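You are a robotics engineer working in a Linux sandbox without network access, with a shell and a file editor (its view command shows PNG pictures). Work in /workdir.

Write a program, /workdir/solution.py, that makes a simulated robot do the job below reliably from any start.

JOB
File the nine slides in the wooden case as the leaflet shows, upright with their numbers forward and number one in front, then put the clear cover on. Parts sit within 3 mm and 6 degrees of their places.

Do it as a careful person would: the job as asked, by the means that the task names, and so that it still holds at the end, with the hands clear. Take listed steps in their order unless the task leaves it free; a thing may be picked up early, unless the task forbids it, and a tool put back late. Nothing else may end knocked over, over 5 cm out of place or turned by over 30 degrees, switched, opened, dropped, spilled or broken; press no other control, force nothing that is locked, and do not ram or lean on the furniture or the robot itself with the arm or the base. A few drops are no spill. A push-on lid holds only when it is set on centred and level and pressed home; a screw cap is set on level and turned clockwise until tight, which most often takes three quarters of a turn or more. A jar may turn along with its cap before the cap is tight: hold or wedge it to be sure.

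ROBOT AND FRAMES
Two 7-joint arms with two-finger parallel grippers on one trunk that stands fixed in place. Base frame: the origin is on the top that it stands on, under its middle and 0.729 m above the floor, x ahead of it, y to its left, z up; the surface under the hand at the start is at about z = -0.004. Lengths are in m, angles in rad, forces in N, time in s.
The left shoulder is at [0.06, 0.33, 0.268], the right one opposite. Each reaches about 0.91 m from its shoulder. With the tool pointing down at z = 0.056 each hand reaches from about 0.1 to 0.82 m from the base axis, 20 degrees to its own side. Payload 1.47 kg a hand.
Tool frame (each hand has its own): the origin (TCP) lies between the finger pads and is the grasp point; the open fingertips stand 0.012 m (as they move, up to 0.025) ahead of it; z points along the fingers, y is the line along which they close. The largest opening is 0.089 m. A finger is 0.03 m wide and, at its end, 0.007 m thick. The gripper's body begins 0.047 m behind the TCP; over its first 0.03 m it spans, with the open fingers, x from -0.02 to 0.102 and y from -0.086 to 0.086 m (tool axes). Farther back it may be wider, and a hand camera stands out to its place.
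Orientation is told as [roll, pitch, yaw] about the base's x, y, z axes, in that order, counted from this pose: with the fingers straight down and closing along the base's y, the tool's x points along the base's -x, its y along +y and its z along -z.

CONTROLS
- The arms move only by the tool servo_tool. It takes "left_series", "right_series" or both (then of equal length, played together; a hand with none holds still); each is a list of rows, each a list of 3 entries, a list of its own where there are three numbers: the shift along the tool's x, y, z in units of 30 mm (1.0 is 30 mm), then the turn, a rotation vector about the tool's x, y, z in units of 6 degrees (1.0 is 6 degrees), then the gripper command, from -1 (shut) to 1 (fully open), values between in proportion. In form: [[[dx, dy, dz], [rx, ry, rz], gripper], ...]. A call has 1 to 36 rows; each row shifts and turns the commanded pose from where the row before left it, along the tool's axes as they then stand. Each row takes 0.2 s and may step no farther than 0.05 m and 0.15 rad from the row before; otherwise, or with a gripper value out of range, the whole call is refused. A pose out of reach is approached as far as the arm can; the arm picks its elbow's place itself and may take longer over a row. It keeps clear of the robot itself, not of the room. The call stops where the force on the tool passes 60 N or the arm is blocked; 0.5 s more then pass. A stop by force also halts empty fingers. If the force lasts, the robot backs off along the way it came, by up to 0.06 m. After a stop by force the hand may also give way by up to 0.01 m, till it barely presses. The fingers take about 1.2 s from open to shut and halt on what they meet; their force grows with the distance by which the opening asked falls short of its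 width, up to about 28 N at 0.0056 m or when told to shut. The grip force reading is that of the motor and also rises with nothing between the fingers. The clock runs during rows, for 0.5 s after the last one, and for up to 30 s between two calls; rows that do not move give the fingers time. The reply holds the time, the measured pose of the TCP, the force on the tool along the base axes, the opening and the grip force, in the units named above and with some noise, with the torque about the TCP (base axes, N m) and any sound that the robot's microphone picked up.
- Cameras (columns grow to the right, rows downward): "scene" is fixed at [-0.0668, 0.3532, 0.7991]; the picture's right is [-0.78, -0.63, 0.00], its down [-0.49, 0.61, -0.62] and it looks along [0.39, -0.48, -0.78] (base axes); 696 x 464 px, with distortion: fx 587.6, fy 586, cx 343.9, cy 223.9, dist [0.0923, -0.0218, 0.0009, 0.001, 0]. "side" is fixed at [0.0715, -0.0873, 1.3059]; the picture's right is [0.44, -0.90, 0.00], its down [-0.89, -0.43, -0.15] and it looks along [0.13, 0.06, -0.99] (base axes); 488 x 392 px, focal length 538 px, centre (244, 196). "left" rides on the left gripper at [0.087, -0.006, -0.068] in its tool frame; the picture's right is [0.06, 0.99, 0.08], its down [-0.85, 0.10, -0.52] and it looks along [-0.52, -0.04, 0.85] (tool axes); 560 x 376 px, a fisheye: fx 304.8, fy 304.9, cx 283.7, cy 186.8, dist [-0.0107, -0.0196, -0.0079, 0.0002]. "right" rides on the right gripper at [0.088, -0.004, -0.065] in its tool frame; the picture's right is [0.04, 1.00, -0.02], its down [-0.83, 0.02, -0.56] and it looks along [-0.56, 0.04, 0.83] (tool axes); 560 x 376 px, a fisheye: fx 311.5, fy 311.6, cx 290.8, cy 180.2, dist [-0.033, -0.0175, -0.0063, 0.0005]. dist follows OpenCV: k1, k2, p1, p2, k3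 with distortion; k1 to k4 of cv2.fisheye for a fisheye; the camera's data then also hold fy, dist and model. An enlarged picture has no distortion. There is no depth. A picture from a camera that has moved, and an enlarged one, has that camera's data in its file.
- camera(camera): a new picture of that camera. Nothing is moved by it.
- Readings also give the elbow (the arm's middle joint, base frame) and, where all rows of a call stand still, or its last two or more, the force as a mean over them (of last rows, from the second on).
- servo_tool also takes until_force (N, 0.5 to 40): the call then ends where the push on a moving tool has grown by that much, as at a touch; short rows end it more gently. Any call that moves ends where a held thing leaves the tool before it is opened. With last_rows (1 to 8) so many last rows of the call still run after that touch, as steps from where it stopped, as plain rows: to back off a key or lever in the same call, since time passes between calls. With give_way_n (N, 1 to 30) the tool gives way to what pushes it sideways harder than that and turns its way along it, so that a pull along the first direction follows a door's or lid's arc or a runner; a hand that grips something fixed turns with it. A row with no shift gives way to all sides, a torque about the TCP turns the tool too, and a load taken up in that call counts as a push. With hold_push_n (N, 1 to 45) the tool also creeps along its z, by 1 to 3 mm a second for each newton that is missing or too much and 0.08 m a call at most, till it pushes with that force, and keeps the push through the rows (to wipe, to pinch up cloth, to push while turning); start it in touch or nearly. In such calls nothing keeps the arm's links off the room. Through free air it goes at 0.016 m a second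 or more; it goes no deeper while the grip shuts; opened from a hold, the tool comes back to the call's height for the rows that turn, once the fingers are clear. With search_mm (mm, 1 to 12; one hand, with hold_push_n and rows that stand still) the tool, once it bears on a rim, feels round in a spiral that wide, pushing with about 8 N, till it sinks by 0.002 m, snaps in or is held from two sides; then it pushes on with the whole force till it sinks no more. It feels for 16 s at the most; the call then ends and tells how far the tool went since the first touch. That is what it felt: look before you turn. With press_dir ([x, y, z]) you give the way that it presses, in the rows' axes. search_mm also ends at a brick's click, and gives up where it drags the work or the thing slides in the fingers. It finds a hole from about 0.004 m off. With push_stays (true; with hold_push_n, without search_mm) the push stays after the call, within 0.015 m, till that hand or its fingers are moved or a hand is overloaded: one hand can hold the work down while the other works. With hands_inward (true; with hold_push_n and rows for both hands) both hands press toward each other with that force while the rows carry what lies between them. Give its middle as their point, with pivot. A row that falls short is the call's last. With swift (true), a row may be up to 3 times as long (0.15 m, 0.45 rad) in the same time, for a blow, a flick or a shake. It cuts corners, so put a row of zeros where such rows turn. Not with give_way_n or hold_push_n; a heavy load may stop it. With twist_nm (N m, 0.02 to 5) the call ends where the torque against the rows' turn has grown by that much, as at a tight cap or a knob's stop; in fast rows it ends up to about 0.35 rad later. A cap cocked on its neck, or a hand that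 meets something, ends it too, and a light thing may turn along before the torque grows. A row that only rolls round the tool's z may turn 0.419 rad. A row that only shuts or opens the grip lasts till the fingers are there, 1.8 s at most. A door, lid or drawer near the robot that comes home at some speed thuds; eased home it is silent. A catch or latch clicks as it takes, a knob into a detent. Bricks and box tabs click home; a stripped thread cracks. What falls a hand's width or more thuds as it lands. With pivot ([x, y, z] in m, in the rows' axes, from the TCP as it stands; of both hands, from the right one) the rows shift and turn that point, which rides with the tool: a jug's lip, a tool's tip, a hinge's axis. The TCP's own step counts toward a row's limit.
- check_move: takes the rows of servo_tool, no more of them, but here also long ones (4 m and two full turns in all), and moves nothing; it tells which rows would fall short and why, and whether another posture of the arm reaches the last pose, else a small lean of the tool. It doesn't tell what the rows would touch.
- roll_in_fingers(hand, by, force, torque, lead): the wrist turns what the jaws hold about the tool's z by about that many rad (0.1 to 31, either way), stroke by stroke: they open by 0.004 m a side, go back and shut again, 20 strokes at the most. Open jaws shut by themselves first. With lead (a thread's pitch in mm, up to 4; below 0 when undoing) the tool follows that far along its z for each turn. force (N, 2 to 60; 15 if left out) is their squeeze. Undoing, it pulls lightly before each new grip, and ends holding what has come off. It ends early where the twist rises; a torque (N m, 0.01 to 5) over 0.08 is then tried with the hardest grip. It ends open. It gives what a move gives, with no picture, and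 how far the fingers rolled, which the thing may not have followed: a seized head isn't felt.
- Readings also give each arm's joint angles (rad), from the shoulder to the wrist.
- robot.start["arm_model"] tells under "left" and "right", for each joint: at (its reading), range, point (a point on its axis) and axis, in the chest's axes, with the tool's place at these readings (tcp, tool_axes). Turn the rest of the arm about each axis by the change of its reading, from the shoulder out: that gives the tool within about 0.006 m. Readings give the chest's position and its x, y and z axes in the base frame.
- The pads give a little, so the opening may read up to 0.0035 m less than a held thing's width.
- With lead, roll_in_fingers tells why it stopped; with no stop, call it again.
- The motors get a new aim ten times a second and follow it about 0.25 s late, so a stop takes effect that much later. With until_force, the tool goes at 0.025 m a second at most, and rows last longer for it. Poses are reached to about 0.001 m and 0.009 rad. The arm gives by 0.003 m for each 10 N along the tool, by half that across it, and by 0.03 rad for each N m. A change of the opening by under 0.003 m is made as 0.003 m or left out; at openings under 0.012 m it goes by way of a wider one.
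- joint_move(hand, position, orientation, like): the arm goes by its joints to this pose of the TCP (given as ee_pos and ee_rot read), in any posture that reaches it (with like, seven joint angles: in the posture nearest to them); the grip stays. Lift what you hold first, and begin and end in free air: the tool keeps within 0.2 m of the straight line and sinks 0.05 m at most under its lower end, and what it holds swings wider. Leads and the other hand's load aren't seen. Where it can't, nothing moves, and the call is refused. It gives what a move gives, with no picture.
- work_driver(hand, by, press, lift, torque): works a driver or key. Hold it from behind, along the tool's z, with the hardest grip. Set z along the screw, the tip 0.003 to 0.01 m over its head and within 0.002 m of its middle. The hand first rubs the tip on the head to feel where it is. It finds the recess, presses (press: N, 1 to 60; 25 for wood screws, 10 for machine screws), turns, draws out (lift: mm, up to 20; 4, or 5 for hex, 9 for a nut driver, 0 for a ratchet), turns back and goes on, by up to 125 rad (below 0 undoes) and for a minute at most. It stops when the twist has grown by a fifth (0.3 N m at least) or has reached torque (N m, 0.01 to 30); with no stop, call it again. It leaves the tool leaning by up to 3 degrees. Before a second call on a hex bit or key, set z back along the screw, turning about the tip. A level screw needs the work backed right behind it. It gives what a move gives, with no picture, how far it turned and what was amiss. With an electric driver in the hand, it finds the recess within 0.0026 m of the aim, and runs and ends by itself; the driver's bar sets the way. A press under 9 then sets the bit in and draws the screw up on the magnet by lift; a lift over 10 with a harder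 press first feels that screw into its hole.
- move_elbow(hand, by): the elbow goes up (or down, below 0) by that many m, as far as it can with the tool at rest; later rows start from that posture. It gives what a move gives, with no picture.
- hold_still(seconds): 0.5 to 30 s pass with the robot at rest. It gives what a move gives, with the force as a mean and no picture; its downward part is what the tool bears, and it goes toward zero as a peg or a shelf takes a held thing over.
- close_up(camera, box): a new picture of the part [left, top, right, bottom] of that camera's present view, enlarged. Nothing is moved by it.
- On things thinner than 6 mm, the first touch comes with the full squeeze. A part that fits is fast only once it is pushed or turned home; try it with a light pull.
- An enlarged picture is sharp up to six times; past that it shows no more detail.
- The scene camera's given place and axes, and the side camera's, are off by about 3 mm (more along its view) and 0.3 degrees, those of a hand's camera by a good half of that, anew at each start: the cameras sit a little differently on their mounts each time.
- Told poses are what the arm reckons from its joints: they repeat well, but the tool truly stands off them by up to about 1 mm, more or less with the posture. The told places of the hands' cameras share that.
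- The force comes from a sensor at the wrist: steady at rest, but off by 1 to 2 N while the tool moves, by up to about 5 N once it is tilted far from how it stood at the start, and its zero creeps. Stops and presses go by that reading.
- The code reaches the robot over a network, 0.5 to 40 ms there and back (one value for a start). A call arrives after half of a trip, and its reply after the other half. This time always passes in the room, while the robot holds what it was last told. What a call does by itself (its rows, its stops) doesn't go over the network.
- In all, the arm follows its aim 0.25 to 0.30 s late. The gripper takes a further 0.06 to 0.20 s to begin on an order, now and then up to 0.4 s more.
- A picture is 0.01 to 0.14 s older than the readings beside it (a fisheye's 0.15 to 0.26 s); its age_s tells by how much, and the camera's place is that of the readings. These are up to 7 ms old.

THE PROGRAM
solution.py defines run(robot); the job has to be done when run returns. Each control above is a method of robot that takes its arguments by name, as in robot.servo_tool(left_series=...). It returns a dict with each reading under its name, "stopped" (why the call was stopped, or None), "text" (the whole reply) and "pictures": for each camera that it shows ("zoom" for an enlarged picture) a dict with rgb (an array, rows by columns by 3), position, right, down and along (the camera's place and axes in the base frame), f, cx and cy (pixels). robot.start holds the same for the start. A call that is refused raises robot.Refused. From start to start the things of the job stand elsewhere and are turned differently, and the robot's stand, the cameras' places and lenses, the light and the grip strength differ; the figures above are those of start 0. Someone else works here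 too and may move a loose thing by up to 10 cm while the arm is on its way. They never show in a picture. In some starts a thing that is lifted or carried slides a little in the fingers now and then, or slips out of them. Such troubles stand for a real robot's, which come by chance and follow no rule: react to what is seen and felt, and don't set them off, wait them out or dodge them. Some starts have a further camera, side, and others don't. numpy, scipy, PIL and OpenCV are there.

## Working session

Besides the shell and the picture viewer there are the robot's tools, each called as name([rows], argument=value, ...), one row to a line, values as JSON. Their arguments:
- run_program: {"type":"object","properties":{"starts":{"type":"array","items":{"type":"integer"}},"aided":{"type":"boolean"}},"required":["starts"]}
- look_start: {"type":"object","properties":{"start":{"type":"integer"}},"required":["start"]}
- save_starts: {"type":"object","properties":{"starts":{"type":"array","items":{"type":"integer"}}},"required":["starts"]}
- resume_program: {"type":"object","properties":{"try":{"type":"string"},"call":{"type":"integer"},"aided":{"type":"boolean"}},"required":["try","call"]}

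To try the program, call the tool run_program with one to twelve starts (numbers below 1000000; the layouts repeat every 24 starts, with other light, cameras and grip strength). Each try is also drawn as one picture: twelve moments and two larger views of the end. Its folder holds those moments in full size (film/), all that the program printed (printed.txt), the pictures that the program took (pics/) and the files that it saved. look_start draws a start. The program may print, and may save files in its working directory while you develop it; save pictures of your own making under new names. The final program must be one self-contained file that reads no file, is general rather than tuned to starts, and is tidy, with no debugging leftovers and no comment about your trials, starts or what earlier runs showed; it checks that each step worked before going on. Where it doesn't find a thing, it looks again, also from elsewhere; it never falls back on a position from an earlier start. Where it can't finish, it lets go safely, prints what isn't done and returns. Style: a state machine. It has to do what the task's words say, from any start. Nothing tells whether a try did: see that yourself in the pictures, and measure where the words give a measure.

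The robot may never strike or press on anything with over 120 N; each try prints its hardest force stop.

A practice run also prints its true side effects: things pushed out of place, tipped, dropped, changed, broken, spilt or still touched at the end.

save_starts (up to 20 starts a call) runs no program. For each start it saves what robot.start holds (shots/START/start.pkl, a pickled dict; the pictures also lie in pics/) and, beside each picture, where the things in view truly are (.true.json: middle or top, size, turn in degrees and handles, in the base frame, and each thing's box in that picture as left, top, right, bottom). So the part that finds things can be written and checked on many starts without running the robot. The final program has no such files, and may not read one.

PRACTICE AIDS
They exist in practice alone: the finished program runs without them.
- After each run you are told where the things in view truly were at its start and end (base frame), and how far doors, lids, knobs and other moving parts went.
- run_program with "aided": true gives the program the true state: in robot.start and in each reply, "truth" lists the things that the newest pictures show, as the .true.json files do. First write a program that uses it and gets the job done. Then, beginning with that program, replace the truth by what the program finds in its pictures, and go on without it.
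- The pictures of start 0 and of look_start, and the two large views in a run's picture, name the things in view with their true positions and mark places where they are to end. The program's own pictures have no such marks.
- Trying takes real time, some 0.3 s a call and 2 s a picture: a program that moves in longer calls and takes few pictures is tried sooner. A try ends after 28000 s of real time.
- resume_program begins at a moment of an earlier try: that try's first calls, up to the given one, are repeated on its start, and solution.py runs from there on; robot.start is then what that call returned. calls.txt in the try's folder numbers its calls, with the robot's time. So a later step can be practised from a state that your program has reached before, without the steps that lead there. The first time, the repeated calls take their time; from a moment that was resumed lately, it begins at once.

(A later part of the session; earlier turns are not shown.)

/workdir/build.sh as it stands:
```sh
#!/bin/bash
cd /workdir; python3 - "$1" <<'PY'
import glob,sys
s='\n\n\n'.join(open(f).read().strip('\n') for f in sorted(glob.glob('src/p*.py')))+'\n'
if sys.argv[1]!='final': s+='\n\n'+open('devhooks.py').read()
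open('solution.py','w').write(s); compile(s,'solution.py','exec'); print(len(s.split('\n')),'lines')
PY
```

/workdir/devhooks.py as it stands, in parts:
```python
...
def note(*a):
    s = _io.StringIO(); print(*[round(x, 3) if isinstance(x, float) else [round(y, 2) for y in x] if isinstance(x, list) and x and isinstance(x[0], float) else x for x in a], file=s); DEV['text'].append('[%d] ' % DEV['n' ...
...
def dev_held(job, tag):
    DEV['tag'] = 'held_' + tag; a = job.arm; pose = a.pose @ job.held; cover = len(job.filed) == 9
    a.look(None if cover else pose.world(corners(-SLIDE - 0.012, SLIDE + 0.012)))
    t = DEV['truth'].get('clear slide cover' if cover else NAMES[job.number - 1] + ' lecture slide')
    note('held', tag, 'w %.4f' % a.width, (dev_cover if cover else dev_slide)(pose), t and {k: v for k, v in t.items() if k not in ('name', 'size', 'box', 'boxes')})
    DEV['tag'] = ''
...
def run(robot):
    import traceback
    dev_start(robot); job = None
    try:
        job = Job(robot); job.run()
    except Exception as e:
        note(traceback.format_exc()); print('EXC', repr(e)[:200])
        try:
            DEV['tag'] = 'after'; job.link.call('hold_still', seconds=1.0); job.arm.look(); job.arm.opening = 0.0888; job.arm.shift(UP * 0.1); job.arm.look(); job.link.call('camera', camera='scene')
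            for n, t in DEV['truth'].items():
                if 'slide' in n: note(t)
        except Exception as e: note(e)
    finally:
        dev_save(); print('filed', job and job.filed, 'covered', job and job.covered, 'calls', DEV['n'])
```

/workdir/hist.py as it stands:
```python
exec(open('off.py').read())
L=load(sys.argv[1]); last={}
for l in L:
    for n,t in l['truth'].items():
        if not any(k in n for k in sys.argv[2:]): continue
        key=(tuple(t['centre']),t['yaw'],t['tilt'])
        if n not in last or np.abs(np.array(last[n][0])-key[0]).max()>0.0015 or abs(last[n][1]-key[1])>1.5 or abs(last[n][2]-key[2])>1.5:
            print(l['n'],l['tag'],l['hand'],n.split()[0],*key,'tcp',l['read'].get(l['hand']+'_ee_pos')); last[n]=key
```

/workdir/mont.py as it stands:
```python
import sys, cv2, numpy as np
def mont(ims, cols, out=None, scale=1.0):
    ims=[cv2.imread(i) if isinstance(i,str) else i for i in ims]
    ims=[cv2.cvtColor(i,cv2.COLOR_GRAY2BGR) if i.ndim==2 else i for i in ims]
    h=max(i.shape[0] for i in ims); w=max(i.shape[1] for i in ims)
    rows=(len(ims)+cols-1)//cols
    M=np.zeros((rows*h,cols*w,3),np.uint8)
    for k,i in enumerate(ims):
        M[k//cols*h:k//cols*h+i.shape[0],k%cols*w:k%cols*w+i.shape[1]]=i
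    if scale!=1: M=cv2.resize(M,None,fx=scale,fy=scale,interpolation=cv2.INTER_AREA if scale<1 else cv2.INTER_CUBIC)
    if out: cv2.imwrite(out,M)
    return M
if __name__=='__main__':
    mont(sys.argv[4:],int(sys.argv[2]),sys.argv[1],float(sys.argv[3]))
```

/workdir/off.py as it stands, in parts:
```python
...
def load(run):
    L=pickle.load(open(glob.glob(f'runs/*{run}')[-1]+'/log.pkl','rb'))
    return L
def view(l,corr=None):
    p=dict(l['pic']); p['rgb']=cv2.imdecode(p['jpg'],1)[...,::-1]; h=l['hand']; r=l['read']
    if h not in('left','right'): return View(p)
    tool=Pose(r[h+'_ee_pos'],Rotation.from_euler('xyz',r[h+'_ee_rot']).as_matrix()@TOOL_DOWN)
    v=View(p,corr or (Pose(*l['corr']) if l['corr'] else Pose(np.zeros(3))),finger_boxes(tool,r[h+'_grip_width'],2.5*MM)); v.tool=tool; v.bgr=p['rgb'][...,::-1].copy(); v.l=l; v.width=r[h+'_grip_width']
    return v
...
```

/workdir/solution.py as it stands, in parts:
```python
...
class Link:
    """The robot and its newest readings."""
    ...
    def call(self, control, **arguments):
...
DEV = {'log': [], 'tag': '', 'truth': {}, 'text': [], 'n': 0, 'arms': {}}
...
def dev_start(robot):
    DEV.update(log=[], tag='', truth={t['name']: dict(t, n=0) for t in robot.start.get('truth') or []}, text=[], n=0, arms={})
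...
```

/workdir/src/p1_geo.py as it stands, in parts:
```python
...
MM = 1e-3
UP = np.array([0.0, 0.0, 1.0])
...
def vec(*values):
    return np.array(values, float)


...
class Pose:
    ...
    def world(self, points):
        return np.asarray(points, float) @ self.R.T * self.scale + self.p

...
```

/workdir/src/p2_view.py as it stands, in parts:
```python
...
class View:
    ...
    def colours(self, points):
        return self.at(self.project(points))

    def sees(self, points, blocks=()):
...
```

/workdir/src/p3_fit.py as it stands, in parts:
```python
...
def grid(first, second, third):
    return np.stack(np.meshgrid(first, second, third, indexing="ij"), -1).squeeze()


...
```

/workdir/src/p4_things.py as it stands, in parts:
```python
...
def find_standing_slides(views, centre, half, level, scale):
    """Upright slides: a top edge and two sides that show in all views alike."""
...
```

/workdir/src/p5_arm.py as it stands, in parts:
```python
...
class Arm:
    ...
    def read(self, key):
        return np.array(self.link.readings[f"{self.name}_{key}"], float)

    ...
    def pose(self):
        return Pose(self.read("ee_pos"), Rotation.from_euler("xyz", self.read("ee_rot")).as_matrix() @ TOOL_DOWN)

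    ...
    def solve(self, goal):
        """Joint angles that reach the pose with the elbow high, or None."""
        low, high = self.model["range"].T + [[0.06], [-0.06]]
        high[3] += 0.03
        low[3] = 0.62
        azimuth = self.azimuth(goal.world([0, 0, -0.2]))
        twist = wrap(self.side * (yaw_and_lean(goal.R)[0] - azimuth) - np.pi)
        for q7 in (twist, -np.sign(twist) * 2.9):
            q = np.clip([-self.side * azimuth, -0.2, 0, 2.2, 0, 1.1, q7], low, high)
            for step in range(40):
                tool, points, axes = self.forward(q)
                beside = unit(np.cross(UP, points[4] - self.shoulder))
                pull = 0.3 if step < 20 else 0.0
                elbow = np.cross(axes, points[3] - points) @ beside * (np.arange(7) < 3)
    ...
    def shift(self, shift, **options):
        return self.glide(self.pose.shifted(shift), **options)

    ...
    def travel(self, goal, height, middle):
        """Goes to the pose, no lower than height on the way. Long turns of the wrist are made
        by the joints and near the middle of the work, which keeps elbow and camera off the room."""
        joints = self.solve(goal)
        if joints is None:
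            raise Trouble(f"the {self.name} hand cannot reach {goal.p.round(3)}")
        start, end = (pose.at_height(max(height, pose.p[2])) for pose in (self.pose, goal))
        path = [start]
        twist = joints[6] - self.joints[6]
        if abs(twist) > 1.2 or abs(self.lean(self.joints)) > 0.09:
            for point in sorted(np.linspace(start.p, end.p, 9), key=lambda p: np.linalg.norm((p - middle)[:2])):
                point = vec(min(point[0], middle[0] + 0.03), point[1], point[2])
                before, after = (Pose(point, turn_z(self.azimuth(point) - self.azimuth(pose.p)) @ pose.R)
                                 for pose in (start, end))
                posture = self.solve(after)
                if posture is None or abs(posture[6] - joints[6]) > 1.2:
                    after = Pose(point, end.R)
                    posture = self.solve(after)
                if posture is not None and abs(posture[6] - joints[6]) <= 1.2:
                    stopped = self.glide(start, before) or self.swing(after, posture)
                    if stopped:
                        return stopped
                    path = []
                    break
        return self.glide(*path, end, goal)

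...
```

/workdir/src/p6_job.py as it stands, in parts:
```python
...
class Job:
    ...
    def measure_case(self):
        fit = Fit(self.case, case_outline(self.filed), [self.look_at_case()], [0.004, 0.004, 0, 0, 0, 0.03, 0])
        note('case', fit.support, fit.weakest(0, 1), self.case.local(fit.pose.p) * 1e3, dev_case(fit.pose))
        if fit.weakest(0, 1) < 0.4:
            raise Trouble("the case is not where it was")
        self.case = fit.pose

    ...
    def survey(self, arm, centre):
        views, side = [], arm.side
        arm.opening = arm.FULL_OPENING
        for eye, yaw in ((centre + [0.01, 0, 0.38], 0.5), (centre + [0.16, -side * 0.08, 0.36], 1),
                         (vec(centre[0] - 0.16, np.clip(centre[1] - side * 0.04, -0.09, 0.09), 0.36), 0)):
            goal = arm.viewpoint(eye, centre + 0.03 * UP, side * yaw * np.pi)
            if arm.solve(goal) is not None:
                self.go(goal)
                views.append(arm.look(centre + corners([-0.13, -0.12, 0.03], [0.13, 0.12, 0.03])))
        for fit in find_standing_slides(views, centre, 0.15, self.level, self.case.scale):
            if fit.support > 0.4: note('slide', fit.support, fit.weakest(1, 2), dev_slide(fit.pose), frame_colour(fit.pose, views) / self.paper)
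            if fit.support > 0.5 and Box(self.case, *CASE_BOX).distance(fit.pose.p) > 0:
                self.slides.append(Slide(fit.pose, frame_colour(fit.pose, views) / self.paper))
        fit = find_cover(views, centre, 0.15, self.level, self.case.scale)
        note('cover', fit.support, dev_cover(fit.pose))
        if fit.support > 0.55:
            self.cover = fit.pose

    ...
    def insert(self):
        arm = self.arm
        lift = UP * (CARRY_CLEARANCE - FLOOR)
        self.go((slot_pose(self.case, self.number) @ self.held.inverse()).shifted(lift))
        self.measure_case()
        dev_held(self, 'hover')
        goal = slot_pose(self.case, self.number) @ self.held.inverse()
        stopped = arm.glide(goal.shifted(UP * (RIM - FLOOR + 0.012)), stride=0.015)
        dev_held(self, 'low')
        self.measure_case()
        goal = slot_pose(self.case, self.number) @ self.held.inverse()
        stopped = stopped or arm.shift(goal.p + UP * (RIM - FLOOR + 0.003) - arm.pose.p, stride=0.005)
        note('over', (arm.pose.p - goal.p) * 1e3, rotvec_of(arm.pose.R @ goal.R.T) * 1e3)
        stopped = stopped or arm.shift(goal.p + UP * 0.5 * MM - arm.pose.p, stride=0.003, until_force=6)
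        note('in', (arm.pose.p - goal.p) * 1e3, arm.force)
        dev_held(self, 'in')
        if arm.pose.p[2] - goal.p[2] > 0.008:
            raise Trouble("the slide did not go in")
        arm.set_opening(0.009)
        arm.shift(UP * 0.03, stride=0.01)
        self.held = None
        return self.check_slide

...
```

```bash
cd /workdir && sed -n 119,135p runs/008_start1/calls.txt | cut -c1-200 | tr '\n' ';'; cat > q.py <<'EOF'
exec(open('off.py').read())
L=load('008_start1')
for l in L:
    if l['n'] in (124,129,134): print(l['n'],l['read']['right_ee_pos'],l['read']['right_ee_rot'],l['read']['right_joint angles'],l['truth']['blue lecture slide'])
mont([view(l).bgr for l in L if l['n'] in (124,129,92,98,101,102,111,196)],4,'v/a.png',0.7)
EOF
python3 q.py
```

```text
119 155.0 s close_up;120 156.8 s servo_tool;121 158.8 s joint_move;122 162.0 s servo_tool;123 163.0 s hold_still;124 163.0 s close_up;125 164.1 s servo_tool;126 169.2 s joint_move;127 170.3 s servo_tool;128 171.3 s hold_still;129 171.3 s close_up;130 172.3 s servo_tool;131 177.3 s joint_move;132 178.3 s servo_tool;133 179.3 s hold_still;134 179.3 s close_up;135 180.7 s servo_tool;124 [0.3134, -0.235, 0.0982] [-0.005, 0.0, -1.496] [0.209, -0.482, 0.168, 2.899, 0.12, 0.726, -1.375] {'name': 'blue lecture slide', 'centre': [0.315, -0.247, 0.026], 'size': [0.048, 0.003, 0.048], 'yaw': 87.0, 'tilt': 0, 'foot_top_z': [0.002, 0.051], 'n': 124}
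129 [0.2388, -0.2407, 0.0966] [0.295, -0.002, -1.493] [0.646, -0.429, 0.141, 2.862, 2.861, -0.496, 2.508] {'name': 'blue lecture slide', 'centre': [0.3, -0.247, 0.014], 'size': [0.048, 0.003, 0.048], 'yaw': 94.0, 'tilt': 90, 'foot_top_z': [0.013, 0.016], 'n': 129}
134 [0.2602, -0.2388, 0.0881] [0.0, 0.0, -1.497] [0.449, -0.71, -0.028, 3.074, -0.026, 0.78, -1.199] {'name': 'blue lecture slide', 'centre': [0.3, -0.247, 0.014], 'size': [0.048, 0.003, 0.048], 'yaw': 94.0, 'tilt': 90, 'foot_top_z': [0.013, 0.016], 'n': 134}
```

View /workdir/v/a.png

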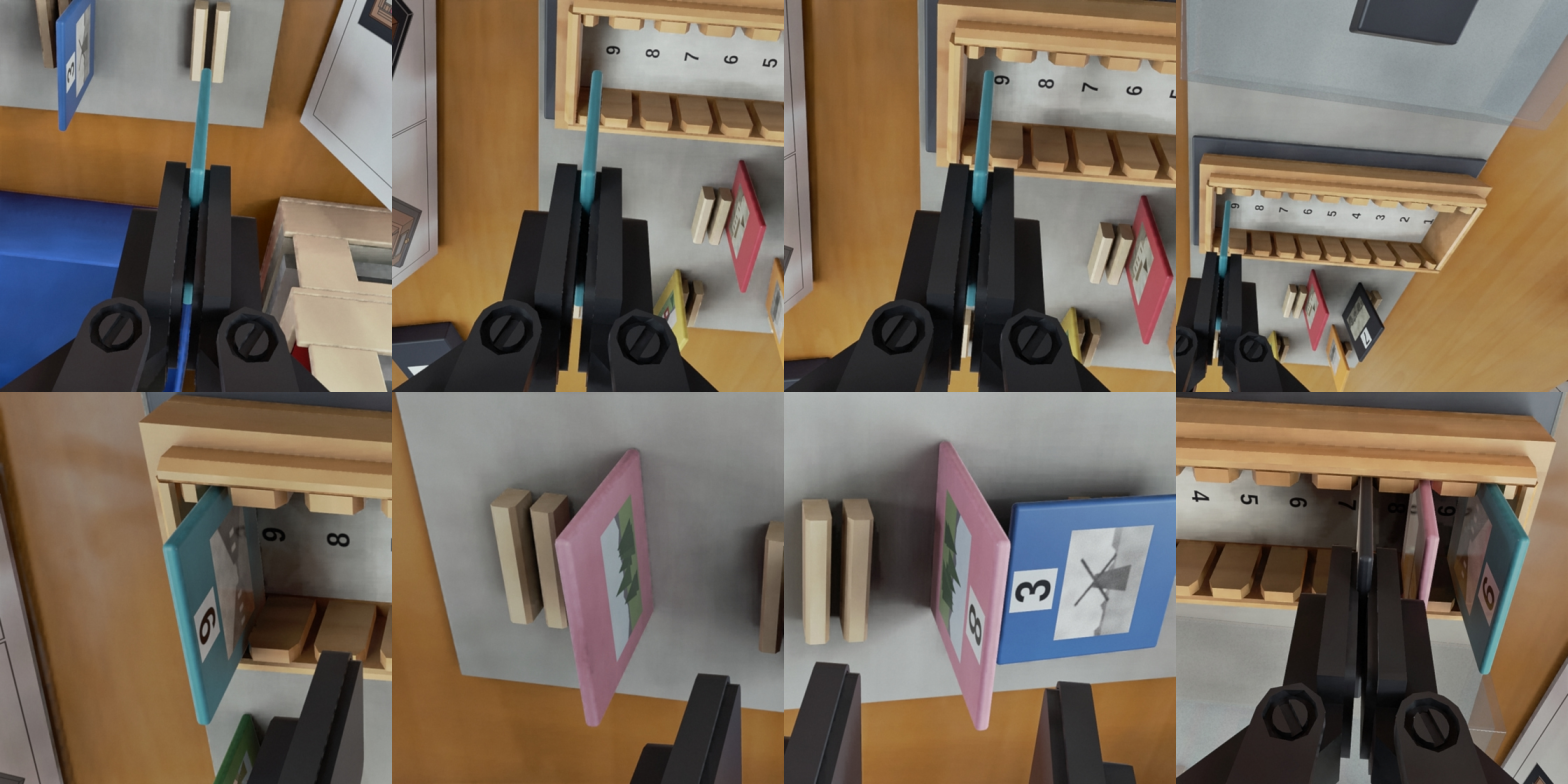

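```bash
cd /workdir && python3 - <<'EOF'
p=open('src/p5_arm.py').read()
p=p.replace('''        high[3] += 0.03
        low[3] = 0.62
''','''        low[2:6], high[2:5] = (-1.2, 0.62, -1.4, 0.15), (1.2, high[3] + 0.03, 1.4)
''')
p=p.replace("point = vec(min(point[0], middle[0] + 0.03), point[1], point[2])","point = vec(min(point[0], middle[0] + 0.03), point[1], max(point[2], middle[2] + 0.14))")
open('src/p5_arm.py','w').write(p)
p=open('src/p6_job.py').read()
p=p.replace('''        stopped = stopped or arm.shift(goal.p + UP * 0.5 * MM - arm.pose.p, stride=0.003, until_force=6)
        note('in', (arm.pose.p - goal.p) * 1e3, arm.force)
''','''        for force in (6, 8, 12):
            stopped = arm.shift(goal.p + UP * 0.5 * MM - arm.pose.p, stride=0.003, until_force=force)
            note('in', (arm.pose.p - goal.p) * 1e3, arm.force)
            if not stopped or arm.pose.p[2] - goal.p[2] < 0.003:
                break
''')
p=p.replace("        dev_held(self, 'low')\n        self.measure_case()\n","        dev_held(self, 'low')\n")
p=p.replace("        dev_held(self, 'in')\n        if arm.pose","        if arm.pose")
p=p.replace('''        for fit in find_standing_slides(views, centre, 0.15, self.level, self.case.scale):
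''','''        ground = self.case.world(grid(np.linspace(-0.07, 0.07, 15), side * np.linspace(0.06, 0.2, 15), [0]).reshape(-1, 3))
        self.paper = np.median(np.vstack([view.colours(ground)[view.sees(ground)] for view in views]), axis=0)
        for fit in find_standing_slides(views, centre, 0.15, self.level, self.case.scale):
''')
open('src/p6_job.py','w').write(p)
p=open('devhooks.py').read()
p=p.replace("t and {k: v for k, v in t.items() if k not in ('name', 'size', 'box', 'boxes')}","t and 'tilt %s' % t['tilt']").replace("if 'slide' in n: note(t)","if 'slide' in n and t['tilt'] > 4: note(t)")
open('devhooks.py','w').write(p)
EOF
./build.sh
```

```text
1179 lines
```

run_program(starts=[1,2,3,6], aided=true)

```text
start 1: the program ran to its end; ended at 157 s after 121 calls; force stops 0; side effects: none; picture: runs/009_start1/film.png
truly, at the start (base frame, m): wooden slide case middle [0.296, -0.029, 0.02], turned -88.0 degrees; red lecture slide middle [0.282, 0.057, 0.026], turned -86.0 degrees; yellow lecture slide middle [0.304, 0.149, 0.026], turned -100.0 degrees; blue lecture slide middle [0.315, -0.247, 0.026], turned 87.0 degrees; white lecture slide middle [0.338, 0.165, 0.026], turned 93.0 degrees; green lecture slide middle [0.373, 0.076, 0.026], turned 98.0 degrees; orange lecture slide middle [0.239, 0.13, 0.026], turned -80.0 degrees; black lecture slide middle [0.238, 0.068, 0.026], turned 91.0 degrees; pink lecture slide middle [0.261, -0.239, 0.026], turned -86.0 degrees; teal lecture slide middle [0.37, -0.244, 0.026], turned 92.0 degrees; clear slide cover middle [0.306, -0.137, 0.028], turned 89.0 degrees; lecture slide leaflet middle [0.533, -0.083, 0.129], turned -95.0 degrees; disc player play key middle [0.601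, 0.209, 0.037], slid to -0.0 (shut 0.0, open 0.002); pocket diary middle [0.456, 0.29, 0.004], turned -162.0 degrees; black folder middle [0.573, -0.46, 0.22], turned -90.0 degrees; stack of papers middle [0.577, -0.463, 0.233], turned -90.0 degrees
truly, at the end (base frame, m): wooden slide case middle [0.296, -0.029, 0.02], turned -88.0 degrees; red lecture slide middle [0.282, 0.057, 0.026], turned -86.0 degrees; yellow lecture slide middle [0.304, 0.149, 0.026], turned -100.0 degrees; blue lecture slide middle [0.315, -0.247, 0.026], turned 87.0 degrees; white lecture slide middle [0.338, 0.165, 0.026], turned 93.0 degrees; green lecture slide middle [0.373, 0.076, 0.026], turned 98.0 degrees; orange lecture slide middle [0.239, 0.13, 0.026], turned -80.0 degrees; black lecture slide middle [0.238, 0.068, 0.026], turned 91.0 degrees; pink lecture slide middle [0.261, -0.239, 0.026], turned -86.0 degrees; teal lecture slide middle [0.364, -0.028, 0.037], turned -88.0 degrees; clear slide cover middle [0.306, -0.137, 0.028], turned 89.0 degrees; slide sorting board middle [0.296, -0.053, 0.005], turned -88.0 degrees; lecture slide leaflet middle [0.533, -0.083, 0.129], turned -95.0 degrees; in tray middle [0.283, -0.484, 0.019], turned -91.0 degrees; black folder middle [0.573, -0.46, 0.22], turned -90.0 degrees; stack of papers middle [0.571, -0.464, 0.206], turned -91.0 degrees
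truly, parts that move: disc player play key slides from 0 (shut) to 2 (open) mm: -0 at the start, -0 to -0 on the way, -0 at the end; radio aerial turns from 0 (shut) to 115 (open) degrees: -0 at the start, -0 to -0 on the way, -0 at the end; radio tuning dial turns from 0 (shut) to 280 (open) degrees: 35 at the start, 35 to 35 on the way, 35 at the end
EXC Trouble("a slide's number could not be read")
filed [9] covered False calls 121

start 2: the program ran to its end; ended at 130 s after 102 calls; force stops 0; side effects: none; picture: runs/009_start2/film.png
truly, at the start (base frame, m): wooden slide case middle [0.283, -0.081, 0.019], turned -97.0 degrees; red lecture slide middle [0.235, 0.018, 0.026], turned -100.0 degrees; yellow lecture slide middle [0.289, 0.009, 0.026], turned 83.0 degrees; blue lecture slide middle [0.231, 0.099, 0.026], turned 83.0 degrees; white lecture slide middle [0.343, 0.003, 0.026], turned 90.0 degrees; green lecture slide middle [0.204, -0.308, 0.026], turned -90.0 degrees; orange lecture slide middle [0.352, 0.09, 0.026], turned 81.0 degrees; black lecture slide middle [0.252, -0.312, 0.026], turned 83.0 degrees; pink lecture slide middle [0.334, -0.319, 0.026], turned -85.0 degrees; teal lecture slide middle [0.315, 0.085, 0.026], turned -91.0 degrees; clear slide cover middle [0.264, -0.212, 0.028], turned -96.0 degrees; lecture slide leaflet middle [0.522, -0.17, 0.128], turned -93.0 degrees; blue folder middle [0.517, -0.542, 0.247], turned -95.0 degrees; stack of papers middle [0.517, -0.539, 0.234], turned -96.0 degrees; black folder middle [0.519, -0.537, 0.22], turned -96.0 degrees; stack of papers middle [0.517, -0.539, 0.207], turned -98.0 degrees
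truly, at the end (base frame, m): wooden slide case middle [0.283, -0.081, 0.019], turned -97.0 degrees; red lecture slide middle [0.235, 0.018, 0.026], turned -100.0 degrees; yellow lecture slide middle [0.289, 0.009, 0.026], turned 83.0 degrees; blue lecture slide middle [0.231, 0.099, 0.026], turned 83.0 degrees; white lecture slide middle [0.343, 0.003, 0.026], turned 90.0 degrees; green lecture slide middle [0.204, -0.308, 0.026], turned -90.0 degrees; orange lecture slide middle [0.352, 0.09, 0.026], turned 81.0 degrees; black lecture slide middle [0.252, -0.312, 0.026], turned 83.0 degrees; pink lecture slide middle [0.334, -0.319, 0.026], turned -85.0 degrees; teal lecture slide middle [0.297, 0.086, 0.013], turned -94.0 degrees; clear slide cover middle [0.264, -0.212, 0.028], turned -96.0 degrees; slide sorting board middle [0.275, -0.117, 0.004], turned -97.0 degrees; blue folder middle [0.517, -0.542, 0.247], turned -95.0 degrees; stack of papers middle [0.517, -0.539, 0.234], turned -96.0 degrees; pocket diary middle [0.435, 0.279, 0.003], turned -82.0 degrees; black folder middle [0.519, -0.537, 0.22], turned -96.0 degrees
truly, parts that move: radio aerial tip slides from 0 (shut) to 170 (open) mm: 0 at the start, 0 to 0 on the way, 0 at the end; radio aerial turns from 0 (shut) to 115 (open) degrees: -0 at the start, -0 to -0 on the way, -0 at the end; radio tuning dial turns from 0 (shut) to 280 (open) degrees: 35 at the start, 35 to 35 on the way, 35 at the end; disc player play key slides from 0 (shut) to 2 (open) mm: -0 at the start, -0 to -0 on the way, -0 at the end
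EXC Trouble('the slide is not in the fingers')
filed [] covered False calls 102

start 3: the program ran to its end; ended at 279 s after 231 calls; force stops 0; side effects: none; picture: runs/009_start3/film.png
truly, at the start (base frame, m): wooden slide case middle [0.303, 0.049, 0.015], turned -88.0 degrees; red lecture slide middle [0.216, 0.212, 0.022], turned 96.0 degrees; yellow lecture slide middle [0.331, 0.223, 0.022], turned 81.0 degrees; blue lecture slide middle [0.385, -0.164, 0.022], turned -84.0 degrees; white lecture slide middle [0.331, -0.168, 0.022], turned 102.0 degrees; green lecture slide middle [0.337, 0.152, 0.022], turned 107.0 degrees; orange lecture slide middle [0.253, -0.177, 0.022], turned -84.0 degrees; black lecture slide middle [0.236, 0.141, 0.022], turned -71.0 degrees; pink lecture slide middle [0.289, 0.139, 0.022], turned 96.0 degrees; teal lecture slide middle [0.299, 0.205, 0.022], turned -80.0 degrees; clear slide cover middle [0.313, -0.099, 0.024], turned 93.0 degrees; lecture slide leaflet middle [0.561, -0.009, 0.125], turned -84.0 degrees; disc player play key middle [0.583, 0.292, 0.033], slid to -0.0 (shut 0.0, open 0.002); slide sorting board middle [0.301, 0.017, 0.001], turned -84.0 degrees; blue folder middle [0.628, -0.381, 0.253], turned -84.0 degrees; stack of papers middle [0.628, -0.378, 0.238], turned -84.0 degrees
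truly, at the end (base frame, m): wooden slide case middle [0.303, 0.049, 0.015], turned -88.0 degrees; red lecture slide middle [0.216, 0.212, 0.022], turned 96.0 degrees; yellow lecture slide middle [0.331, 0.223, 0.022], turned 81.0 degrees; blue lecture slide middle [0.385, -0.164, 0.022], turned -84.0 degrees; white lecture slide middle [0.331, -0.168, 0.022], turned 102.0 degrees; green lecture slide middle [0.337, 0.152, 0.022], turned 107.0 degrees; orange lecture slide middle [0.32, 0.05, 0.032], turned -88.0 degrees; black lecture slide middle [0.337, 0.05, 0.032], turned -88.0 degrees; pink lecture slide middle [0.354, 0.05, 0.032], turned -88.0 degrees; teal lecture slide middle [0.371, 0.05, 0.032], turned -88.0 degrees; clear slide cover middle [0.313, -0.099, 0.024], turned 93.0 degrees; slide sorting board middle [0.301, 0.017, 0.001], turned -84.0 degrees; lecture slide leaflet middle [0.561, -0.009, 0.125], turned -84.0 degrees; radio aerial tip middle [0.752, 0.472, 0.407], slid to 0.0 (shut 0.0, open 0.17); radio aerial middle [0.702, 0.569, 0.232], turned to -0.0 degrees (shut 0.0, open 115.0); folded glasses middle [0.621, 0.416, 0.056], turned -55.0 degrees
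truly, parts that move: disc player play key slides from 0 (shut) to 2 (open) mm: -0 at the start, -0 to -0 on the way, -0 at the end; radio aerial tip slides from 0 (shut) to 170 (open) mm: 0 at the start, 0 to 0 on the way, 0 at the end; radio aerial turns from 0 (shut) to 115 (open) degrees: -0 at the start, -0 to -0 on the way, -0 at the end
EXC Trouble('the slide did not go in')
filed [9, 8, 7] covered False calls 231

start 6: the program ran to its end; ended at 158 s after 117 calls; force stops 0; side effects: none; picture: runs/009_start6/film.png
truly, at the start (base frame, m): wooden slide case middle [0.292, 0.085, 0.019], turned -81.0 degrees; red lecture slide middle [0.264, -0.123, 0.025], turned 98.0 degrees; yellow lecture slide middle [0.353, 0.245, 0.025], turned -89.0 degrees; blue lecture slide middle [0.294, 0.179, 0.025], turned 93.0 degrees; white lecture slide middle [0.225, 0.244, 0.025], turned -103.0 degrees; green lecture slide middle [0.374, -0.129, 0.025], turned -85.0 degrees; orange lecture slide middle [0.319, -0.132, 0.025], turned -77.0 degrees; black lecture slide middle [0.227, 0.157, 0.025], turned -85.0 degrees; pink lecture slide middle [0.29, 0.252, 0.025], turned -94.0 degrees; teal lecture slide middle [0.345, 0.18, 0.025], turned 95.0 degrees; clear slide cover middle [0.313, -0.031, 0.027], turned 94.0 degrees; lecture slide leaflet middle [0.527, 0.05, 0.129], turned -80.0 degrees; radio aerial middle [0.679, 0.624, 0.236], turned to -0.0 degrees (shut 0.0, open 115.0); folded glasses middle [0.599, 0.471, 0.059], turned -55.0 degrees; slide sorting board middle [0.291, 0.053, 0.004], turned -85.0 degrees; radio tuning dial middle [0.598, 0.653, 0.144], turned to 35.0 degrees (shut 0.0, open 280.0)
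truly, at the end (base frame, m): wooden slide case middle [0.292, 0.085, 0.019], turned -81.0 degrees; red lecture slide middle [0.264, -0.123, 0.025], turned 98.0 degrees; yellow lecture slide middle [0.353, 0.245, 0.025], turned -89.0 degrees; blue lecture slide middle [0.294, 0.179, 0.025], turned 93.0 degrees; white lecture slide middle [0.225, 0.244, 0.025], turned -103.0 degrees; green lecture slide middle [0.374, -0.129, 0.025], turned -85.0 degrees; orange lecture slide middle [0.319, -0.132, 0.025], turned -77.0 degrees; black lecture slide middle [0.227, 0.157, 0.025], turned -85.0 degrees; pink lecture slide middle [0.29, 0.252, 0.025], turned -94.0 degrees; teal lecture slide middle [0.359, 0.096, 0.036], turned -81.0 degrees; clear slide cover middle [0.313, -0.031, 0.027], turned 94.0 degrees; lecture slide leaflet middle [0.527, 0.05, 0.129], turned -80.0 degrees; slide sorting board middle [0.291, 0.053, 0.004], turned -85.0 degrees; blue folder middle [0.609, -0.326, 0.244], turned -83.0 degrees; stack of papers middle [0.609, -0.323, 0.23], turned -84.0 degrees; black folder middle [0.61, -0.321, 0.217], turned -84.0 degrees
truly, parts that move: radio aerial turns from 0 (shut) to 115 (open) degrees: -0 at the start, -0 to -0 on the way, -0 at the end; radio tuning dial turns from 0 (shut) to 280 (open) degrees: 35 at the start, 35 to 35 on the way, 35 at the end; disc player play key slides from 0 (shut) to 2 (open) mm: -0 at the start, -0 to -0 on the way, -0 at the end
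EXC Trouble('the slide did not go in')
filed [] covered False calls 117
```

```bash
cd /workdir && f(){ echo "--- $1"; grep -E '^\[' runs/009_start$1/notes.txt | tail -$2 | cut -c1-170; }; f 1 4; f 2 12; f 3 12; f 6 12; grep -h "\] in " runs/009*/notes.txt; cat > q.py <<'EOF'
exec(open('off.py').read())
ims=[]
for r in ('2','3','6'):
    L=load('009_start'+r); ims+=[view(l).bgr for l in L if l['hand']!='scene'][-5:-1]
mont(ims,4,'v/a.png',0.6)
EOF
python3 q.py
```

```text
--- 1
[110] check 0.811 0.784 [-0.78 -0.21 -0.73] teal(0.4 0.9 -0.2 | -0.2) 9 0.946772
[110] == inspect  t=143 right
[115] inspect 0.738 0.67 pink(-0.2 0.3 0.5 | 0.3) 1 [0. 0.]
[115] Traceback (most recent call last):
--- 2
[78] slide 0.405 0.154 black(-21.2 26.3 1.6 | -86.5) [0.48 0.61 0.45]
[78] cover 0.862 err(0.4 -0.5 -0.6 | -0.4)
[78] == inspect  t=103 right
[83] inspect 0.769 0.736 teal(0.6 -0.1 0.0 | 0.1) 1 [0. 0.]
[86] inspect 0.798 0.756 teal(1.2 -0.4 0.0 | 0.1) 9 [0.95 0.76]
[86] == grasp  t=116 left
[89] grasp [0.74, 0.75, 0.77] 0.748 teal(0.9 -0.7 0.8 | -0.0)
[93] shut 0.003 [ 0.33 -0.49 -0.33]
[94]    stopped: servo_tool stopped in row 5 (left hand): the held thing left the tool; the commanded pose is now the measured one
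[96] held lifted w 0.0000 orange(-35.9 -6.4 43.0 | -172.0) tilt 90
[96] Traceback (most recent call last):
[102] {'name': 'teal lecture slide', 'centre': [0.297, 0.086, 0.013], 'size': [0.049, 0.003, 0.049], 'yaw': -94.0, 'tilt': 90, 'foot_top_z': [0.012, 0.015], 'n': 102}
--- 3
[214] == insert  t=262 right
[217] case 0.802 0.717 [-0.18  0.11  0.  ] err(0.6 0.6 -0.9 | -0.8) s 0.9462/0.9444
[218] held hover w 0.0027 orange(0.5 0.5 3.5 | -0.3) tilt 0
[221] held low w 0.0027 orange(-1.1 0.7 -24.8 | -0.8) tilt 0
[222] over [ 0.31 -0.06 26.58] [ 2.04 -1.96  0.61]
[223]    stopped: servo_tool stopped in row 9 (right hand): the force on the tool changed by as much as was asked; the commanded pose now lies on the row's line, as far a
[223] in [0.41 0.04 8.18] [0.2 0.  0.5]
[224]    stopped: servo_tool stopped in row 3 (right hand): the force on the tool changed by as much as was asked; the commanded pose now lies on the row's line, as far a
[224] in [0.51 0.04 8.18] [ 0.  -0.2  0.4]
[225]    stopped: servo_tool stopped in row 3 (right hand): the force on the tool changed by as much as was asked; the commanded pose now lies on the row's line, as far a
[225] in [0.61 0.14 8.18] [-0.2 -0.2  0.8]
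[225] Traceback (most recent call last):
--- 6
[98] == insert  t=138 left
[103] case 0.848 0.807 [ 0.94 -0.36  0.  ] err(-0.0 -0.1 0.5 | -0.1) s 0.9424/0.9394
[104] held hover w 0.0029 teal(0.2 -0.4 10.5 | -0.1) tilt 0
[107] held low w 0.0029 teal(-0.1 -0.1 10.6 | -0.1) tilt 0
[108] over [ 0.09  0.48 26.87] [-1.82 -1.3   1.03]
[109]    stopped: servo_tool stopped in row 9 (left hand): the force on the tool changed by as much as was asked; the commanded pose now lies on the row's line, as far al
[109] in [-0.11  0.08  9.27] [-0.3  0.   0.7]
[110]    stopped: servo_tool stopped in row 3 (left hand): the force on the tool changed by as much as was asked; the commanded pose now lies on the row's line, as far al
[110] in [ 0.49 -0.02  9.37] [ 0.1 -0.3  0.3]
[111]    stopped: servo_tool stopped in row 3 (left hand): the force on the tool changed by as much as was asked; the commanded pose now lies on the row's line, as far al
[111] in [0.59 0.38 9.37] [0.  0.2 0.4]
[111] Traceback (most recent call last):
[105] in [-0.03  0.24  0.62] [-0.2 -0.5  0.2]
[103] in [-0.05 -0.5   3.73] [-0.3  0.   0.8]
[104] in [-0.05 -0.8   3.73] [-0.4 -0.1  0.8]
[105] in [ 0.05 -0.7   3.63] [-2.5 -0.2  6.6]
[147] in [ 0.06 -0.05  6.63] [-0.2  0.   1.1]
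[148] in [ 0.16 -0.05  6.63] [-0.1 -0.1  0.8]
[149] in [ 0.26 -0.15  6.63] [-0.3  0.   1.1]
[181] in [0.42 0.09 6.73] [-0.4  0.3  0.9]
[182] in [0.42 0.09 6.73] [-0.3  0.   0.8]
[183] in [ 0.52 -0.01  6.73] [-0.4  0.5  1. ]
[223] in [0.41 0.04 8.18] [0.2 0.  0.5]
[224] in [0.51 0.04 8.18] [ 0.  -0.2  0.4]
[225] in [0.61 0.14 8.18] [-0.2 -0.2  0.8]
[109] in [-0.11  0.08  9.27] [-0.3  0.   0.7]
[110] in [ 0.49 -0.02  9.37] [ 0.1 -0.3  0.3]
[111] in [0.59 0.38 9.37] [0.  0.2 0.4]
```

View /workdir/v/a.png

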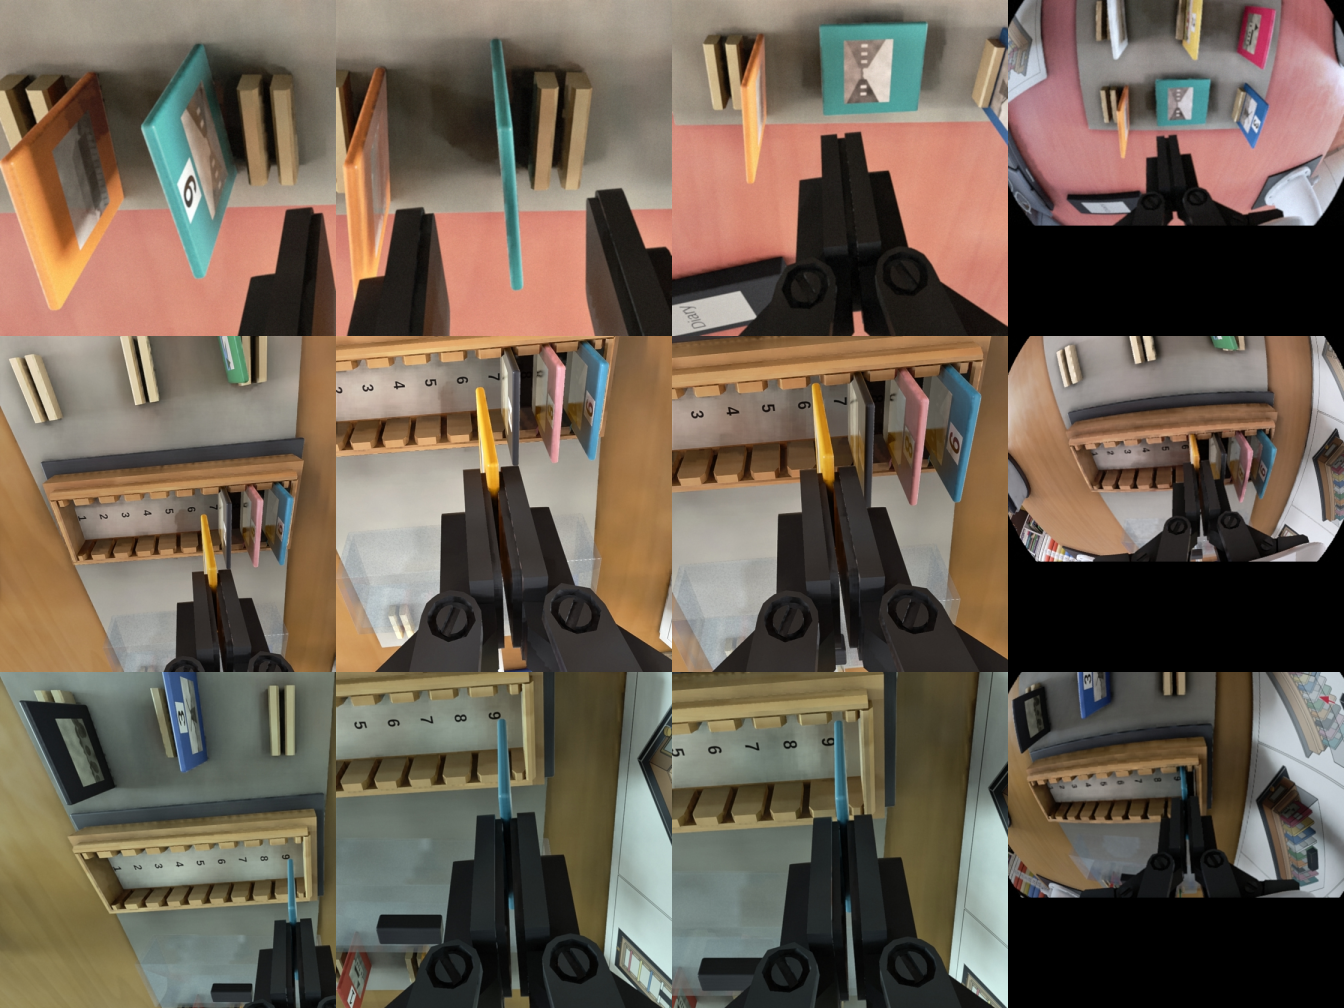

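```bash
cd /workdir && grep -hE "held|shut|\] slide 0.[5-9]" runs/009_start{3,6,2}/notes.txt | cut -c1-100; sed -n 91,95p runs/009_start2/calls.txt
```

```text
[40] slide 0.813 0.799 yellow(0.4 0.5 0.5 | -179.9) [1.71 1.7  0.73]
[40] slide 0.792 0.768 black(0.8 0.2 -0.4 | 0.1) [0.47 0.47 0.51]
[40] slide 0.777 0.743 teal(0.9 0.5 0.3 | -0.1) [0.62 1.21 1.51]
[40] slide 0.744 0.734 pink(0.9 0.8 0.4 | 179.9) [1.6  1.19 1.3 ]
[40] slide 0.739 0.706 green(0.8 0.8 0.2 | -179.7) [0.57 1.06 0.79]
[40] slide 0.722 0.65 red(0.3 0.4 1.1 | 179.4) [1.64 0.69 0.58]
[76] slide 0.651 0.548 white(0.2 2.1 -1.7 | 179.8) [1.18 1.19 1.22]
[76] slide 0.619 0.541 orange(0.9 1.3 -2.1 | -0.9) [1.26 0.94 0.38]
[76] slide 0.61 0.565 blue(0.4 0.7 -0.7 | -0.5) [0.47 0.66 1.09]
[91] shut 0.003 [-0.48 -0.36 -0.62]
[94] held lifted w 0.0027 teal(0.2 0.2 74.7 | 0.4) tilt 0
[98] held hover w 0.0027 teal(0.8 0.0 4.1 | -0.0) tilt 0
[101] held low w 0.0027 teal(-0.1 1.1 4.4 | -0.3) tilt 0
[133] shut 0.003 [-0.03 -0.17 -0.07]
[136] held lifted w 0.0027 pink(0.9 -0.5 0.1 | -0.4) tilt 0
[142] held hover w 0.0027 pink(0.9 1.2 0.2 | -0.2) tilt 0
[145] held low w 0.0027 pink(0.8 1.0 0.2 | -0.2) tilt 0
[169] shut 0.003 [ 0.34 -0.46  0.42]
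[172] held lifted w 0.0027 black(0.9 1.0 -0.0 | 0.4) tilt 0
[176] held hover w 0.0027 black(0.8 0.7 -0.8 | -0.1) tilt 0
[179] held low w 0.0027 black(0.7 1.3 -1.2 | 0.4) tilt 0
[211] shut 0.003 [ 0.19 -0.35 -0.05]
[214] held lifted w 0.0027 orange(0.5 0.3 -0.4 | -0.0) tilt 0
[218] held hover w 0.0027 orange(0.5 0.5 3.5 | -0.3) tilt 0
[221] held low w 0.0027 orange(-1.1 0.7 -24.8 | -0.8) tilt 0
[44] slide 0.835 0.811 white(0.1 0.6 1.7 | -0.4) [2.08 2.11 2.26]
[44] slide 0.734 0.72 yellow(-0.1 0.8 1.3 | -0.1) [2.07 2.04 1.26]
[44] slide 0.719 0.699 blue(-0.2 -0.0 1.4 | -179.6) [0.91 1.15 1.62]
[44] slide 0.691 0.623 teal(-0.8 0.6 1.6 | 180.0) [0.71 1.25 1.59]
[44] slide 0.69 0.668 pink(0.2 0.3 1.7 | 0.3) [1.82 1.52 1.65]
[44] slide 0.684 0.641 black(-0.1 -0.0 0.2 | -0.8) [0.61 0.62 0.66]
[80] slide 0.673 0.599 red(-0.9 0.1 0.1 | 179.1) [1.18 0.67 0.61]
[80] slide 0.653 0.612 orange(-1.0 0.4 0.4 | -1.1) [1.32 1.15 0.65]
[80] slide 0.595 0.59 green(-1.7 0.6 0.4 | 0.6) [0.57 0.82 0.66]
[95] shut 0.003 [ 0.17 -0.26 -0.27]
[98] held lifted w 0.0029 teal(0.2 -0.3 1.0 | 0.1) tilt 0
[104] held hover w 0.0029 teal(0.2 -0.4 10.5 | -0.1) tilt 0
[107] held low w 0.0029 teal(-0.1 -0.1 10.6 | -0.1) tilt 0
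[42] slide 0.669 0.665 white(0.6 -0.4 0.4 | 179.2) [1.67 1.78 1.99]
[42] slide 0.652 0.653 orange(1.0 -0.5 -0.2 | 180.0) [1.8  1.39 0.92]
[42] slide 0.632 0.561 red(0.7 -0.7 0.4 | -0.1) [1.57 0.71 0.98]
[42] slide 0.621 0.566 blue(0.6 -0.8 -0.5 | -179.3) [0.77 1.12 1.73]
[42] slide 0.61 0.609 teal(1.2 -0.8 0.2 | -0.4) [0.73 1.45 1.62]
[42] slide 0.599 0.561 yellow(1.0 -0.6 0.5 | 179.7) [1.68 1.53 0.95]
[78] slide 0.825 0.789 pink(0.9 -0.3 -0.0 | -0.1) [1.41 1.08 1.26]
[78] slide 0.785 0.772 green(0.8 -0.6 -1.1 | -0.0) [0.51 0.82 0.5 ]
[78] slide 0.74 0.712 black(0.8 -0.5 -1.4 | -179.9) [0.31 0.29 0.3 ]
[78] slide 0.533 0.409 yellow(1.1 -124.4 -2.5 | -90.2) [0.76 0.61 0.45]
[78] slide 0.519 0.441 yellow(-45.1 -118.7 -2.5 | -90.0) [0.79 0.62 0.47]
[93] shut 0.003 [ 0.33 -0.49 -0.33]
[94]    stopped: servo_tool stopped in row 5 (left hand): the held thing left the tool; the commande
[96] held lifted w 0.0000 orange(-35.9 -6.4 43.0 | -172.0) tilt 90
91 120.7 s servo_tool
92 122.3 s servo_tool
93 123.8 s servo_tool
94 125.0 s servo_tool
95 126.1 s hold_still
```

```bash
cd /workdir && python3 hist.py 008_start1 "pink l" "teal l" | tail -6; python3 hist.py 009_start3 "pink l" "teal l" "black l" | tail -12; cat > exp1.py <<'EOF'
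def run(robot):
    link=Link(robot); dev_start(robot)
    st=robot.start; print(list(st.keys())[-8:])
    def step(dz,n=1):
        r=link.call('servo_tool',left_series=[[[0,0,dz/0.03],[0,0,0],-1]]*n+[[[0,0,0],[0,0,0],-1]]*2)
        return r
    for k in range(14):
        r=step(0.0015 if k else 0.003,1 if k else 3); link.call('camera',camera='left'); T=DEV['truth']
        print(r['left_ee_pos'],r['left_wrist_force'],r['left_moment'],r['left_grip_width'],[(T[n+' lecture slide']['centre'],T[n+' lecture slide']['tilt']) for n in('black','pink')],T['wooden slide case']['centre'])
        if abs(r['left_wrist_force'][2])>9: break
    link.call('close_up',camera='left',box=[200,100,380,280]); link.call('camera',camera='scene')
EOF
./build.sh; cat exp1.py >> solution.py
```

```text
141 held_lifted right pink (0.26, -0.239, 0.101) -86.0 0 tcp [0.2605, -0.2393, 0.135]
144 insert right pink (0.349, -0.027, 0.101) -88.0 0 tcp [0.3483, -0.0268, 0.1351]
148 held_low right pink (0.348, -0.028, 0.074) -88.0 0 tcp [0.3483, -0.0275, 0.1072]
153 held_in right pink (0.348, -0.027, 0.038) -88.0 0 tcp [0.3478, -0.0272, 0.0715]
158 check_slide right pink (0.347, -0.027, 0.037) -88.0 2 tcp [0.2926, -0.0291, 0.1012]
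158 check_slide right teal (0.366, -0.026, 0.037) -88.0 3 tcp [0.2926, -0.0291, 0.1012]
101 held_low left teal (0.371, 0.051, 0.065) -88.0 0 tcp [0.3713, 0.0517, 0.1025]
110 check_slide left teal (0.37, 0.05, 0.032) -88.0 2 tcp [0.3175, 0.0508, 0.0967]
136 held_lifted left pink (0.289, 0.14, 0.097) 96.0 0 tcp [0.2898, 0.1397, 0.1301]
141 insert left pink (0.354, 0.05, 0.096) -88.0 0 tcp [0.355, 0.0511, 0.1292]
145 held_low left pink (0.354, 0.05, 0.069) -88.0 0 tcp [0.3549, 0.051, 0.102]
154 check_slide left pink (0.353, 0.05, 0.032) -88.0 2 tcp [0.3002, 0.0489, 0.1018]
172 held_lifted left black (0.236, 0.14, 0.097) -71.0 0 tcp [0.2369, 0.1411, 0.1296]
175 insert left black (0.337, 0.049, 0.097) -88.0 0 tcp [0.3377, 0.0498, 0.1292]
179 held_low left black (0.337, 0.05, 0.07) -89.0 0 tcp [0.3376, 0.0513, 0.1022]
188 check_slide left black (0.337, 0.049, 0.032) -88.0 1 tcp [0.2834, 0.0496, 0.1026]
188 check_slide left pink (0.354, 0.05, 0.032) -88.0 0 tcp [0.2834, 0.0496, 0.1026]
188 check_slide left teal (0.371, 0.05, 0.032) -88.0 0 tcp [0.2834, 0.0496, 0.1026]
1179 lines
```

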